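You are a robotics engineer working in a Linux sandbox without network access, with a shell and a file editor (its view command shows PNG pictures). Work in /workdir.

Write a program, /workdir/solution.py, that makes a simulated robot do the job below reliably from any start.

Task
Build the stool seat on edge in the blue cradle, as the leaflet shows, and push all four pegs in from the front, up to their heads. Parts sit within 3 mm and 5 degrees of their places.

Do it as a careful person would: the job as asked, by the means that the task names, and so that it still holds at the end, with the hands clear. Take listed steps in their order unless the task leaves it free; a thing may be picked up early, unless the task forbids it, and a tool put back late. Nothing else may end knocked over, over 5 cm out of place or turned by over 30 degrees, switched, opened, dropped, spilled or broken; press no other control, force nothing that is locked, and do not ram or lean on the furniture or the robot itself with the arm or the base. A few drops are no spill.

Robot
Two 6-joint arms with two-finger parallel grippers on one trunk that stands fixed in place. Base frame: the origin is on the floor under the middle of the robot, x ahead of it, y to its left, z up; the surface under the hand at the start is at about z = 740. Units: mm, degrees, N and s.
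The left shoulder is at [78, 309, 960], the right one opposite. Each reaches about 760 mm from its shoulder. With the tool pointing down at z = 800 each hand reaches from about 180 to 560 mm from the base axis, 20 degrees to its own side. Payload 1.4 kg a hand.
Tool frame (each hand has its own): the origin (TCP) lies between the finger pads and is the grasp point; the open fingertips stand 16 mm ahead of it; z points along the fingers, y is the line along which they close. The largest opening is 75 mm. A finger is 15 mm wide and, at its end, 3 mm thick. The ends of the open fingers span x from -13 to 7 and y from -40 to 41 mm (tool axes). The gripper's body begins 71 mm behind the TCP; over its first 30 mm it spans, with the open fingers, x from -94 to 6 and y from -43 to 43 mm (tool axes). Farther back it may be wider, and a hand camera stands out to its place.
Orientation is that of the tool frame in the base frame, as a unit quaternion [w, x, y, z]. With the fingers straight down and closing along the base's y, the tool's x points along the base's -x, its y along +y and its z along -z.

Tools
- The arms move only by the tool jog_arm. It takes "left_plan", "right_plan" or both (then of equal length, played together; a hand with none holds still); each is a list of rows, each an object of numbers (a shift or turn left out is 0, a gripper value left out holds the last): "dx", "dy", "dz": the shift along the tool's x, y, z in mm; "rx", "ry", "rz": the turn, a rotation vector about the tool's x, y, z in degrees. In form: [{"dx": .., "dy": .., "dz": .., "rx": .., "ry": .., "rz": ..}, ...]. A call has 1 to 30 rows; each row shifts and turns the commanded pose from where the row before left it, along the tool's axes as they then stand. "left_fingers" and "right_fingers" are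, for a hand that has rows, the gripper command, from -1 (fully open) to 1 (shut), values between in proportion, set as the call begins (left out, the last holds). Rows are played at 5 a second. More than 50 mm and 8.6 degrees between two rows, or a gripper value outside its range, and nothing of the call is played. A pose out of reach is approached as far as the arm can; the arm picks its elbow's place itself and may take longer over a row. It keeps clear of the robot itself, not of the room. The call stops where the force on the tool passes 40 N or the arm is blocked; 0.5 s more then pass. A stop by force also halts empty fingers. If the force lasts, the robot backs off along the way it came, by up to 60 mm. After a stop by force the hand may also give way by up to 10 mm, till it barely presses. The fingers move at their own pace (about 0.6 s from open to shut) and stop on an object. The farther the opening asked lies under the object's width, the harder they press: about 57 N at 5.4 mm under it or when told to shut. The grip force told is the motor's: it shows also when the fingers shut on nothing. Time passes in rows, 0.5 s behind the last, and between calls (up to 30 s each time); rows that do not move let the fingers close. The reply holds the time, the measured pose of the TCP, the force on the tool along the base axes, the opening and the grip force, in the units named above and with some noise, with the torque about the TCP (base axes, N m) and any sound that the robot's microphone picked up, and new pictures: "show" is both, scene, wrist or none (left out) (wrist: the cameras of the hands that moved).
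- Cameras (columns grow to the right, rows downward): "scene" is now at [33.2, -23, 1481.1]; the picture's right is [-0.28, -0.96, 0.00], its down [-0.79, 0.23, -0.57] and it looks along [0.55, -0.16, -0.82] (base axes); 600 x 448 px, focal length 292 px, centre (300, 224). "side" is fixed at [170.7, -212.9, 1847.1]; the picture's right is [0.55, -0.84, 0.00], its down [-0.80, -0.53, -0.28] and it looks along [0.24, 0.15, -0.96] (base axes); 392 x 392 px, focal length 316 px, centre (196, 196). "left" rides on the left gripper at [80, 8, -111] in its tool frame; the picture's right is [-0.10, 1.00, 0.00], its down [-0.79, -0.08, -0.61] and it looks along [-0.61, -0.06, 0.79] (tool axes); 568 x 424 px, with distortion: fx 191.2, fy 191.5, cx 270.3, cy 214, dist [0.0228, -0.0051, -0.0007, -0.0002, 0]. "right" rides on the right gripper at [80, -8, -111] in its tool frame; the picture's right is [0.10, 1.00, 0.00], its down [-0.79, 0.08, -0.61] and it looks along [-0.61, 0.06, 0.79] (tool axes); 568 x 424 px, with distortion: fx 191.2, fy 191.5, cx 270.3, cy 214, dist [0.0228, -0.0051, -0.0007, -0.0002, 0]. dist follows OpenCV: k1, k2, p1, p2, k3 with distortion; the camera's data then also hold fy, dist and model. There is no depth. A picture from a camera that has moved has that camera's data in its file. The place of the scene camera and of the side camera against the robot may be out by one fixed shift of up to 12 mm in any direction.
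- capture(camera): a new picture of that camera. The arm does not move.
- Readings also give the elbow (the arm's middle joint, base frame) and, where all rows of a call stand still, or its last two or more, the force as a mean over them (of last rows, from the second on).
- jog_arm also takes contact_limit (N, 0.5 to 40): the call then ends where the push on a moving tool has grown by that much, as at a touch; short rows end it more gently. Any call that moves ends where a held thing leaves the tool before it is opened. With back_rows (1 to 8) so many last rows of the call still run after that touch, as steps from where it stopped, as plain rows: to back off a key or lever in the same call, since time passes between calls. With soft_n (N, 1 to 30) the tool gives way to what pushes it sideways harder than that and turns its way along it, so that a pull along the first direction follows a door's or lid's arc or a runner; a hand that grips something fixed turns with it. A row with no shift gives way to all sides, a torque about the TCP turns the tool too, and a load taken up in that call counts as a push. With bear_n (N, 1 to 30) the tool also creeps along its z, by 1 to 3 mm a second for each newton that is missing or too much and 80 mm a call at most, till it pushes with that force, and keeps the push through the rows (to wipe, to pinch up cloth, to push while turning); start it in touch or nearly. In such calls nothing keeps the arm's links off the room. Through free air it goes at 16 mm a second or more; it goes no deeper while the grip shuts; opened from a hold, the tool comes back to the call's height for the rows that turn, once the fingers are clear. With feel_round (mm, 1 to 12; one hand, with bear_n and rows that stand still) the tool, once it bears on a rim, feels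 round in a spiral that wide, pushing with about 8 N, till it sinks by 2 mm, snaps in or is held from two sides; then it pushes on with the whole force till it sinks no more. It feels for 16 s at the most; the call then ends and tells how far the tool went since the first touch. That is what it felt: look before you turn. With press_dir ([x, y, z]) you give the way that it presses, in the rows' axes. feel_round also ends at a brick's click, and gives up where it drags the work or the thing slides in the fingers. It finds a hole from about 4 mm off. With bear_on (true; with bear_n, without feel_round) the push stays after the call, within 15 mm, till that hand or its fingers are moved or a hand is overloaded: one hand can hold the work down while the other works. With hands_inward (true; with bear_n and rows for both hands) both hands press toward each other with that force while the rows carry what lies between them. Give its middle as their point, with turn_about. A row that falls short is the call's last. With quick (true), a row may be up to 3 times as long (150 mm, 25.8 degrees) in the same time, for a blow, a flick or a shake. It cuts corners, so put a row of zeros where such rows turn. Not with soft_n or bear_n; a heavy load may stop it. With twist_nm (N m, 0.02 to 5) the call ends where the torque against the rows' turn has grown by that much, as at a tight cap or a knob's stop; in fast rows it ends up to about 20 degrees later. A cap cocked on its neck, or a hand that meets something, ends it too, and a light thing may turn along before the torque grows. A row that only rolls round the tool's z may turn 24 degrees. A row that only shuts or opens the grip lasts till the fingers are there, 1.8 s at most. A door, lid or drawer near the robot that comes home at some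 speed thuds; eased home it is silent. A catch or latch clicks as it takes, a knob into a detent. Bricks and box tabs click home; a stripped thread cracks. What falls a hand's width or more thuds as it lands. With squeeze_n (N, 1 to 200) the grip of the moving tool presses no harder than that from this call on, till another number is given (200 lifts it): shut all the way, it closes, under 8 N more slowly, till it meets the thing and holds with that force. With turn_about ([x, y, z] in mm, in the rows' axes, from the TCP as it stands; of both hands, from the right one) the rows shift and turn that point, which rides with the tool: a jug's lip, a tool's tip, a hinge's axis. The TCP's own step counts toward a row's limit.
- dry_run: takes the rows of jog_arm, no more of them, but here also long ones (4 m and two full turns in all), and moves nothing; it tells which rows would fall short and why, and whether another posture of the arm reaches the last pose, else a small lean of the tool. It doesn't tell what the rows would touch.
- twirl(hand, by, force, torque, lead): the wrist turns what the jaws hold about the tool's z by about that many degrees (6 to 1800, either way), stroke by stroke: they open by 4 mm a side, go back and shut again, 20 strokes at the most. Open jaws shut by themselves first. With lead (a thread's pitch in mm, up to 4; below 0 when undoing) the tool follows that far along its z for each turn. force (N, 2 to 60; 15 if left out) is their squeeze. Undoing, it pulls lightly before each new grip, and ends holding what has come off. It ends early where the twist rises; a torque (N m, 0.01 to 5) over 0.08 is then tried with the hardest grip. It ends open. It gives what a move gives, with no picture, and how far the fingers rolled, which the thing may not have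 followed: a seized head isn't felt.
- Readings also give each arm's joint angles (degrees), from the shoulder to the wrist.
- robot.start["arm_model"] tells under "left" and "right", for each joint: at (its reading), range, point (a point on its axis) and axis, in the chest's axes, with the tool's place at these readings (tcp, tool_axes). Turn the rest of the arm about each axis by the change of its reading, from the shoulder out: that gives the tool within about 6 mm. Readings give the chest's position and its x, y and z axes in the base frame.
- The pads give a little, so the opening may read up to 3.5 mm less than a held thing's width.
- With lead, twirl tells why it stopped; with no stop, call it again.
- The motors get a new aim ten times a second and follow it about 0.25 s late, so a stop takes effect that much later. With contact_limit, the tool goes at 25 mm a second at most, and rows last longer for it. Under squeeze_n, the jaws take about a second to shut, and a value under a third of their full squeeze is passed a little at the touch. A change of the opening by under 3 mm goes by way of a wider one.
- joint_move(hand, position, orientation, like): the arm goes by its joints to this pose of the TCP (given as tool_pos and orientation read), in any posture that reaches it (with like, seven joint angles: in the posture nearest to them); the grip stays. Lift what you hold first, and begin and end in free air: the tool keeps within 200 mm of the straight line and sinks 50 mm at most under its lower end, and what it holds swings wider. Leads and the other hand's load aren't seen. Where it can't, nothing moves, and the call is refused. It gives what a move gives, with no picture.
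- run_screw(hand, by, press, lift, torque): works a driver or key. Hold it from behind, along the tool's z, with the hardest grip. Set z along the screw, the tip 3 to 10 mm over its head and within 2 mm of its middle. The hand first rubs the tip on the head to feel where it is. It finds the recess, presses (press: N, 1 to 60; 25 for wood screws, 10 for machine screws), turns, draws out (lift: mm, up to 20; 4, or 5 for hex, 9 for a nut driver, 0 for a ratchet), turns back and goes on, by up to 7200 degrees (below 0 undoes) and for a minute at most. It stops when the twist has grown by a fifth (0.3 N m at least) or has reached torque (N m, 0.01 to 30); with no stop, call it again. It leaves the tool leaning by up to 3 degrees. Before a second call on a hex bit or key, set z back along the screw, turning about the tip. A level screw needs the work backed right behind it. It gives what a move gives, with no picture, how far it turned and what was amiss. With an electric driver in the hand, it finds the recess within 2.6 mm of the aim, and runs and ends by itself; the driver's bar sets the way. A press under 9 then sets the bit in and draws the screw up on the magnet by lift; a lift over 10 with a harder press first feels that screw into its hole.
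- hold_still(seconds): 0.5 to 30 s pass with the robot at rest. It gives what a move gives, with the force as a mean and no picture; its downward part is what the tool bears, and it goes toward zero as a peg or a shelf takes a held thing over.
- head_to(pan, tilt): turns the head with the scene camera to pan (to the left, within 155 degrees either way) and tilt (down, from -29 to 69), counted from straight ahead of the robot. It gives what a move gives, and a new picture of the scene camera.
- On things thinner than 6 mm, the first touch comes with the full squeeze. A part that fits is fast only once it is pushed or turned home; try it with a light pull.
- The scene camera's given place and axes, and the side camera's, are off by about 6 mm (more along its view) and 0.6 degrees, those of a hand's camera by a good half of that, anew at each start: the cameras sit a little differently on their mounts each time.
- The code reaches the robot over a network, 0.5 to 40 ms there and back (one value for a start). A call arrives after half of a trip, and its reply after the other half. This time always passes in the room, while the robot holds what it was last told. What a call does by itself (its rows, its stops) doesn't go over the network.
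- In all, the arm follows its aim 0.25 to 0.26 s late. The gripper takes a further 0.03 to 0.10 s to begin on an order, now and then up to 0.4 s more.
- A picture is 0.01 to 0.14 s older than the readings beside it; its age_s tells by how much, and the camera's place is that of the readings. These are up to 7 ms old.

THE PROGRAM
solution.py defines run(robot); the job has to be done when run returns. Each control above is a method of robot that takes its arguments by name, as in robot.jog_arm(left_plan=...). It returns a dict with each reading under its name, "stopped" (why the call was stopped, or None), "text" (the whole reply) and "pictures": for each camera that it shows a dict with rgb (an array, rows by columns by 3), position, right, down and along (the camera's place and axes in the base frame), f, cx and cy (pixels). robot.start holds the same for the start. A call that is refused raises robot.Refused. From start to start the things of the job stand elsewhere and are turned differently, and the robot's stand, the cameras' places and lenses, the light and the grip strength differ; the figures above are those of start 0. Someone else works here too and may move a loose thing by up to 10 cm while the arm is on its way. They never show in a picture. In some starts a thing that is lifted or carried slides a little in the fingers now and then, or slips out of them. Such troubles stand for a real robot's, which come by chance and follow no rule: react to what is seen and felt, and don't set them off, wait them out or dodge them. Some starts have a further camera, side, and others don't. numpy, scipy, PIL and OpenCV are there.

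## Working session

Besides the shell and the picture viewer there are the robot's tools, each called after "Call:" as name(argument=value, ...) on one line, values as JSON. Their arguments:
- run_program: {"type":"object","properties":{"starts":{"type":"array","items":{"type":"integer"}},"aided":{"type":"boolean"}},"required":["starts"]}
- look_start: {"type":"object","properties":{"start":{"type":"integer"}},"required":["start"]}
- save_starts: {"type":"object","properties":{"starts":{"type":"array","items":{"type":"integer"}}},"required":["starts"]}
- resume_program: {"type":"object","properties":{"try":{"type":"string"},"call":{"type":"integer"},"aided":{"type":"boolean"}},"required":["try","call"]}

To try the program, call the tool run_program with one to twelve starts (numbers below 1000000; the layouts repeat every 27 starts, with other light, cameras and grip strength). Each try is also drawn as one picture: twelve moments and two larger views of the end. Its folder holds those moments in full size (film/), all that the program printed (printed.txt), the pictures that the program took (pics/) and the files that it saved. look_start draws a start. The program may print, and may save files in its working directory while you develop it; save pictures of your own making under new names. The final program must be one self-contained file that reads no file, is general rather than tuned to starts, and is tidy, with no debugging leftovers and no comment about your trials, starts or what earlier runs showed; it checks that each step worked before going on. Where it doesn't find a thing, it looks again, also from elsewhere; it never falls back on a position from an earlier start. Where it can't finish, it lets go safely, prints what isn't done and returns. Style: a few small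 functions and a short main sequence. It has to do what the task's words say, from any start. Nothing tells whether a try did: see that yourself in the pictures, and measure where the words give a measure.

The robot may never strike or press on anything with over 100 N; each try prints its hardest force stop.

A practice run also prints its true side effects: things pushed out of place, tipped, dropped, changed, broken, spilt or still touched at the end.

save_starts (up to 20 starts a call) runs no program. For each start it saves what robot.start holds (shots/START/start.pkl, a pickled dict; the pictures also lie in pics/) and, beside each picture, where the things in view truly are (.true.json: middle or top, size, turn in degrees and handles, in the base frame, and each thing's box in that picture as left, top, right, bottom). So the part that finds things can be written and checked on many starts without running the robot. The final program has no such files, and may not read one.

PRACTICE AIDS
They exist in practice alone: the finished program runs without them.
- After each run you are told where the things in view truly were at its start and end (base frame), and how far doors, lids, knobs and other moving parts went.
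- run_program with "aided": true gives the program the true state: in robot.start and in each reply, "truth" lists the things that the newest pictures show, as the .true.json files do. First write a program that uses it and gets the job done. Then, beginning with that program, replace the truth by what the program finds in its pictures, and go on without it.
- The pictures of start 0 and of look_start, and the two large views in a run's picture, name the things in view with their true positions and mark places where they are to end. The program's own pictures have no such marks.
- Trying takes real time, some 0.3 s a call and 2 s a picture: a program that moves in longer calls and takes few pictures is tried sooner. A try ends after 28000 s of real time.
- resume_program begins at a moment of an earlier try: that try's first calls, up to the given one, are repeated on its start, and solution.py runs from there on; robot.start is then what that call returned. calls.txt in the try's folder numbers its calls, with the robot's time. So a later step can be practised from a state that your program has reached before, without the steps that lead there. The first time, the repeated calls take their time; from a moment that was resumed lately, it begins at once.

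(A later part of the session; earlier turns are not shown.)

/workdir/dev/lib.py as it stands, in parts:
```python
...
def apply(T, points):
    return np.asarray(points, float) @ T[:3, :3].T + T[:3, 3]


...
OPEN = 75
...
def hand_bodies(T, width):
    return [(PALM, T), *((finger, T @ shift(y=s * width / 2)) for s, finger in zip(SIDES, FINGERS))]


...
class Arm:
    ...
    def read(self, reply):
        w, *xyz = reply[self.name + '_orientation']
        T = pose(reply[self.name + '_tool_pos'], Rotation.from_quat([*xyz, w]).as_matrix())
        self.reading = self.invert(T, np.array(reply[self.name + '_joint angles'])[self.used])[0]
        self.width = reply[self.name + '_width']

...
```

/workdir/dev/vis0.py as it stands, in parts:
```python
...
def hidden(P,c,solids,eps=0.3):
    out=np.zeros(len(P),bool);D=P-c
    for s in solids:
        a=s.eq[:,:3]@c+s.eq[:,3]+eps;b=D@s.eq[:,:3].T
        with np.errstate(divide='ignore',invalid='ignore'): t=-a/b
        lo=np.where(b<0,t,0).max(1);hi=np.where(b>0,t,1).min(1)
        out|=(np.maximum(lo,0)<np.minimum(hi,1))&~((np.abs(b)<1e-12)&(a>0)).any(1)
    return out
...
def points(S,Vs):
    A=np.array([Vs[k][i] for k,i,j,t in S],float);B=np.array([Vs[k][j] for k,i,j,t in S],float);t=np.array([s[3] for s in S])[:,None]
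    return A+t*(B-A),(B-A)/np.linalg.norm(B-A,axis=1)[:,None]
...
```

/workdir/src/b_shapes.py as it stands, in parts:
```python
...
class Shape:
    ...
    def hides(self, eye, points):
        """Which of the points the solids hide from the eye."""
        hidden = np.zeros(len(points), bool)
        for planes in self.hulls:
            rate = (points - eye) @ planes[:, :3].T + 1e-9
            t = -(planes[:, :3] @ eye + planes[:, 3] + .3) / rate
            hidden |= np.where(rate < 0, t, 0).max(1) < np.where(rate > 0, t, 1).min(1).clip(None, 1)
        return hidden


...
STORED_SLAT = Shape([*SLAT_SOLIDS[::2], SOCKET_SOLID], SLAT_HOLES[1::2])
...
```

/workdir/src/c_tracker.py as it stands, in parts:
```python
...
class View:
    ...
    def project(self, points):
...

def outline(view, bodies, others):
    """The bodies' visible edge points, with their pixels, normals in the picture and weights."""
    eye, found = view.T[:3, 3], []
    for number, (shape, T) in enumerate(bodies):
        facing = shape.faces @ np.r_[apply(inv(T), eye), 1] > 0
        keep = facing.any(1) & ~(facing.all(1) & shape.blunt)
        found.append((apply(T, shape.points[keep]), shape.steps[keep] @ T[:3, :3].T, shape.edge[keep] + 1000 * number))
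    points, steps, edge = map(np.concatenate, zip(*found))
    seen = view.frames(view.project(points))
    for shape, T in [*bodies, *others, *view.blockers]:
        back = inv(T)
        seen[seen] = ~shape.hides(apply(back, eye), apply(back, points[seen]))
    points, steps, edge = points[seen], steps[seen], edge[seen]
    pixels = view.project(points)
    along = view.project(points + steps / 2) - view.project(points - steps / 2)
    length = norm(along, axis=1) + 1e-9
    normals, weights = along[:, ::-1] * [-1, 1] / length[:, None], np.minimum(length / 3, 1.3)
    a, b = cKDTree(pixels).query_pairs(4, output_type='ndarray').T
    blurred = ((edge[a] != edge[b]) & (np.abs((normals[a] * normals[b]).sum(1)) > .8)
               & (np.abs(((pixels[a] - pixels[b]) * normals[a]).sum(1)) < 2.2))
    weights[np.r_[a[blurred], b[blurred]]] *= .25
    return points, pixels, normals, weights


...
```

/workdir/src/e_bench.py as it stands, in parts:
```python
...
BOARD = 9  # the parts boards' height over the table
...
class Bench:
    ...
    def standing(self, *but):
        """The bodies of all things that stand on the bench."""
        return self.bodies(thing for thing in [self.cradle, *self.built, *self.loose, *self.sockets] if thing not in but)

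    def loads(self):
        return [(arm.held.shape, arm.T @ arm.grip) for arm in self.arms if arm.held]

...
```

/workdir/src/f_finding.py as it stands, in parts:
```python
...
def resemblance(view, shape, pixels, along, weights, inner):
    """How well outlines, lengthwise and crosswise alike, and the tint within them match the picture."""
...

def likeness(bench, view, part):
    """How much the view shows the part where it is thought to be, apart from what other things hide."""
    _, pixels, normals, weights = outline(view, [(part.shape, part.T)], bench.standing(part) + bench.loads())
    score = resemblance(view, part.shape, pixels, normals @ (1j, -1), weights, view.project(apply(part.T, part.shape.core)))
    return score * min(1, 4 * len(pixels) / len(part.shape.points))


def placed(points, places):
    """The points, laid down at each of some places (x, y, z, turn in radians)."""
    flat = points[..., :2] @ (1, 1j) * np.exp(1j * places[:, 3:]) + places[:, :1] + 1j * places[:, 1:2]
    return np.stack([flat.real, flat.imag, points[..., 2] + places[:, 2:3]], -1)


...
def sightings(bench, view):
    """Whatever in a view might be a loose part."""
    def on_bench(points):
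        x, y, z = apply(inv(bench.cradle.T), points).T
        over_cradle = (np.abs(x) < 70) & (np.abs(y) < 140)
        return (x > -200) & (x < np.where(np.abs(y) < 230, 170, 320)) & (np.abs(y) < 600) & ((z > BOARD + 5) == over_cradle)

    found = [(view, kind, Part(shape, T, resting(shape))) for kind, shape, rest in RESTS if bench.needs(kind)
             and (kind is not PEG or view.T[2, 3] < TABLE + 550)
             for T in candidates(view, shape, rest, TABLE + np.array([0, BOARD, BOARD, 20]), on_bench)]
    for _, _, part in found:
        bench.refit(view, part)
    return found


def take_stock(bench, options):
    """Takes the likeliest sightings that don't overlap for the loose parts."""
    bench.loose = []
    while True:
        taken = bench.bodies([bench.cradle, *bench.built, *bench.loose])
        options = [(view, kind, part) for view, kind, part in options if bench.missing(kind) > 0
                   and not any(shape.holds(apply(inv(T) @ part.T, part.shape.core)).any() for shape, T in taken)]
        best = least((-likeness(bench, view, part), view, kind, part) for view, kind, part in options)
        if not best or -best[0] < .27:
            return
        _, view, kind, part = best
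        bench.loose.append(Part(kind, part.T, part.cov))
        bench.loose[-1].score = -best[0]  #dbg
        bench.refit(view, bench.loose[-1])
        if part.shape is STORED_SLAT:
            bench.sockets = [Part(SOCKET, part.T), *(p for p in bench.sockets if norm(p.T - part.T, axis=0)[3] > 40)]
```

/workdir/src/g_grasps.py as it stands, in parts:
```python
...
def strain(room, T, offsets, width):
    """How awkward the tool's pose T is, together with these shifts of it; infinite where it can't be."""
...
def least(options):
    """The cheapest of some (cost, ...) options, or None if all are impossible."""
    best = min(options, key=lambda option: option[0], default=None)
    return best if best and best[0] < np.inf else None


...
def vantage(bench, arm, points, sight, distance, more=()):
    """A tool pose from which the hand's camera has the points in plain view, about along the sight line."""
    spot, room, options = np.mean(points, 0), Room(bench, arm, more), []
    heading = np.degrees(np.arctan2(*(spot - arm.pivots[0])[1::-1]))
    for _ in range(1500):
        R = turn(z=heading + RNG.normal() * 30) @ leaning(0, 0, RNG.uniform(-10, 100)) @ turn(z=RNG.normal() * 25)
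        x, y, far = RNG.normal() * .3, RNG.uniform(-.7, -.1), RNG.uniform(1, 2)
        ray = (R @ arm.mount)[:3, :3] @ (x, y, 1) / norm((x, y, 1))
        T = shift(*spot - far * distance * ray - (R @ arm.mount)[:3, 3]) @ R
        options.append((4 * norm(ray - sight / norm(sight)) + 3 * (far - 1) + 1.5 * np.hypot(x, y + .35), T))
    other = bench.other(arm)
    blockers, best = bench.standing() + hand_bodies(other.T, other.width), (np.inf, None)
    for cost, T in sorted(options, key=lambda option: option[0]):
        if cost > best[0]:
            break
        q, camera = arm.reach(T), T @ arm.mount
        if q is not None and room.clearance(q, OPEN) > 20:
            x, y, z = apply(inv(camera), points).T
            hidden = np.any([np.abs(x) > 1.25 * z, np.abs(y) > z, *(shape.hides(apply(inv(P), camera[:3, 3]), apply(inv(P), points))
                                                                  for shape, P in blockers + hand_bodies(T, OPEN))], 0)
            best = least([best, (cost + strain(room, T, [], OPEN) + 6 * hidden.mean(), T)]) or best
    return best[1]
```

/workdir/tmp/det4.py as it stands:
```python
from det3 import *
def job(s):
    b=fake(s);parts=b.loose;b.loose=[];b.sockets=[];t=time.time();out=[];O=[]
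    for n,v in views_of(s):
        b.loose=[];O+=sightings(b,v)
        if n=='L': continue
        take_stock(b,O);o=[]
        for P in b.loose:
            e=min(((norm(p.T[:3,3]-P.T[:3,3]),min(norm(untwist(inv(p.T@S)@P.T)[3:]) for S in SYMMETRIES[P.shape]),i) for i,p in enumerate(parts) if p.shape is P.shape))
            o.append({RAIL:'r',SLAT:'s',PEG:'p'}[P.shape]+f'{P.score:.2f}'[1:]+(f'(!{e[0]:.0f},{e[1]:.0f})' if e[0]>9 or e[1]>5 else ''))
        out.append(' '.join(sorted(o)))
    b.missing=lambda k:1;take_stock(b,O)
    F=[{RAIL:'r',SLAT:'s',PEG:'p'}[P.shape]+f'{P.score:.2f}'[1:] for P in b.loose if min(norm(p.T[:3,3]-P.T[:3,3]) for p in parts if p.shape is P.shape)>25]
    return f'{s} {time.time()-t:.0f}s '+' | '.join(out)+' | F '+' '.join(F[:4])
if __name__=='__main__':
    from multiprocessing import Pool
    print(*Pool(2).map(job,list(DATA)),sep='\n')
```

View /workdir/tmp/m.jpg

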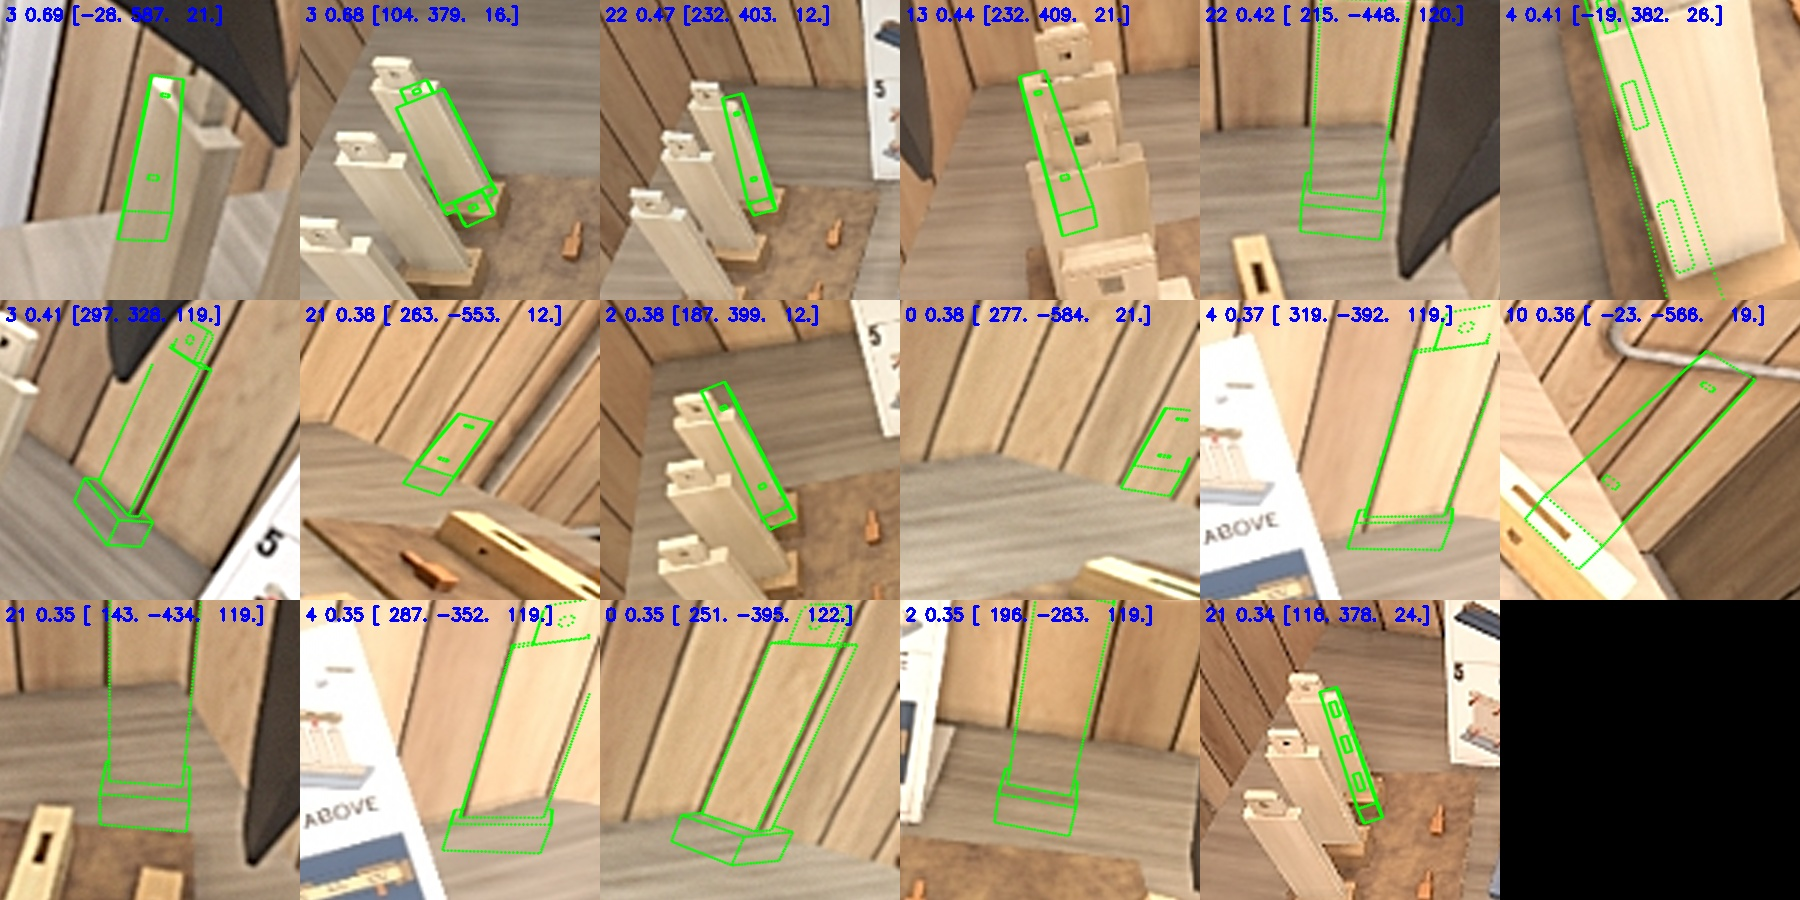

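```bash
cd /workdir && python3 - <<'EOF'
s=open('/workdir/src/f_finding.py').read()
old=s[s.index("def likeness"):s.index("def placed")]
new='''def likeness(bench, view, part):
    """How much the view shows the part where it is thought to be; less if other things hide it."""
    others, inner = bench.standing(part, *bench.sockets) + bench.loads(), apply(part.T, part.shape.core)
    _, pixels, normals, weights = outline(view, [(part.shape, part.T)], others)
    inner = inner[~hidden(view.T[:3, 3], inner, others + view.blockers)]
    if not len(inner):
        return 0
    return (len(inner) / len(part.shape.core)) ** .4 * resemblance(view, part.shape, pixels, normals @ (1j, -1), weights, view.project(inner))


'''
s=s.replace(old,new)
s=s.replace("np.array([0, BOARD, BOARD, 20])","np.array([BOARD, BOARD, 20])").replace("170, 320)) & (np.abs(y) < 600)","170, 240)) & (np.abs(y) < 560)")
s=s.replace("""        best = least((-likeness(bench, view, part), view, kind, part) for view, kind, part in options)
        if not best or -best[0] < .27:
            return
        _, view, kind, part = best
""","""        rated = [(likeness(bench, view, part), view, kind, part) for view, kind, part in options]
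        best = least((-score - .2 * (part.shape is STORED_SLAT), view, kind, part) for score, view, kind, part in rated if score > .33)
        if not best:
            return
        _, view, kind, part = best
""").replace("bench.loose[-1].score = -best[0]","bench.loose[-1].score = -best[0] - .2 * (part.shape is STORED_SLAT)")
open('/workdir/src/f_finding.py','w').write(s)
s=open('/workdir/src/c_tracker.py').read()
s=s.replace('''def outline(view''','''def hidden(eye, points, bodies):
    """Which of the points the bodies hide from the eye."""
    result = np.zeros(len(points), bool)
    for shape, T in bodies:
        back = inv(T)
        result[~result] = shape.hides(apply(back, eye), apply(back, points[~result]))
    return result


def outline(view''')
s=s.replace('''    for shape, T in [*bodies, *others, *view.blockers]:
        back = inv(T)
        seen[seen] = ~shape.hides(apply(back, eye), apply(back, points[seen]))
''','''    seen[seen] = ~hidden(eye, points[seen], [*bodies, *others, *view.blockers])
''')
open('/workdir/src/c_tracker.py','w').write(s)
s=open('/workdir/src/g_grasps.py').read()
old=s[s.index("            hidden = np.any"):s.index("    return best[1]")]
new='''            lost = (np.abs(x) > 1.25 * z) | (np.abs(y) > z) | hidden(camera[:3, 3], points, blockers + hand_bodies(T, OPEN))
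            best = least([best, (cost + strain(room, T, [], OPEN) + 6 * lost.mean(), T)]) or best
'''
s=s.replace(old,new)
open('/workdir/src/g_grasps.py','w').write(s)
s=open('/workdir/src/b_shapes.py').read()
s=s.replace("""        hidden = np.zeros(len(points), bool)""","""        result = np.zeros(len(points), bool)""").replace("            hidden |= ","            result |= ").replace("        return hidden\n","        return result\n")
open('/workdir/src/b_shapes.py','w').write(s)
EOF
python3 dev/build.py; export OMP_NUM_THREADS=1 OPENBLAS_NUM_THREADS=1; time python3 tmp/det4.py
```

```text
3 19s r.39 s.54 s.57 s.61 | p.49 p.53 p.58 r.48 r.58 s.59 s.61 s.69 | F 
0 22s r.34 r.50 s.52 s.54 s.55 | p.47 p.49 p.54 p.63 r.63 r.66 s.52 s.54 s.55 | F 
10 21s r.38 s.42 s.47 s.51 | p.40 p.41 p.42 r.46 r.68 s.42 s.45 s.70 | F s.33
13 21s r.55 r.56 s.51 s.51(!7,8) s.58 | p.42(!2,10) p.49 p.55 p.59 r.76 r.87 s.51(!7,8) s.52 s.66 | F 
15 23s r.58(!14,1) r.73 s.54 s.58 s.60 | p.38 p.45 p.47 p.54 r.64 r.76 s.54 s.58 s.68 | F 
19 24s r.52 r.57 s.37(!5,9) s.48 s.61 | p.51 p.53 p.63 r.85 r.86 s.45 s.50 s.83 | F 
2 23s r.56 s.45 s.48 s.59 | p.45 p.53 p.60 r.40(!8,6) r.56 s.46 s.48 s.67 | F 
21 24s r.67 r.68 s.43 s.44 s.56 | p.44(!127,82) p.46 p.52 p.53 r.69 r.77 s.43 s.43 s.74 | F s.34 s.33 p.44
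22 23s r.48 r.56 s.47(!1,9) s.52 s.58 | p.46 p.50 p.60 p.61 r.56 r.76 s.47(!1,9) s.53 s.71 | F 
4 19s r.50 r.57 s.49 s.50 s.56 | p.47 p.51 p.51(!1,5) p.53 r.70 r.75 s.49 s.49 s.65 | F 
7 23s r.50 r.52(!17,1) s.47 s.52 s.56 | p.50 p.50 p.56 r.59 r.64 s.47 s.52 s.70 | F s.34
real	2m10.572s
user	3m55.203s
sys	0m2.937s
```

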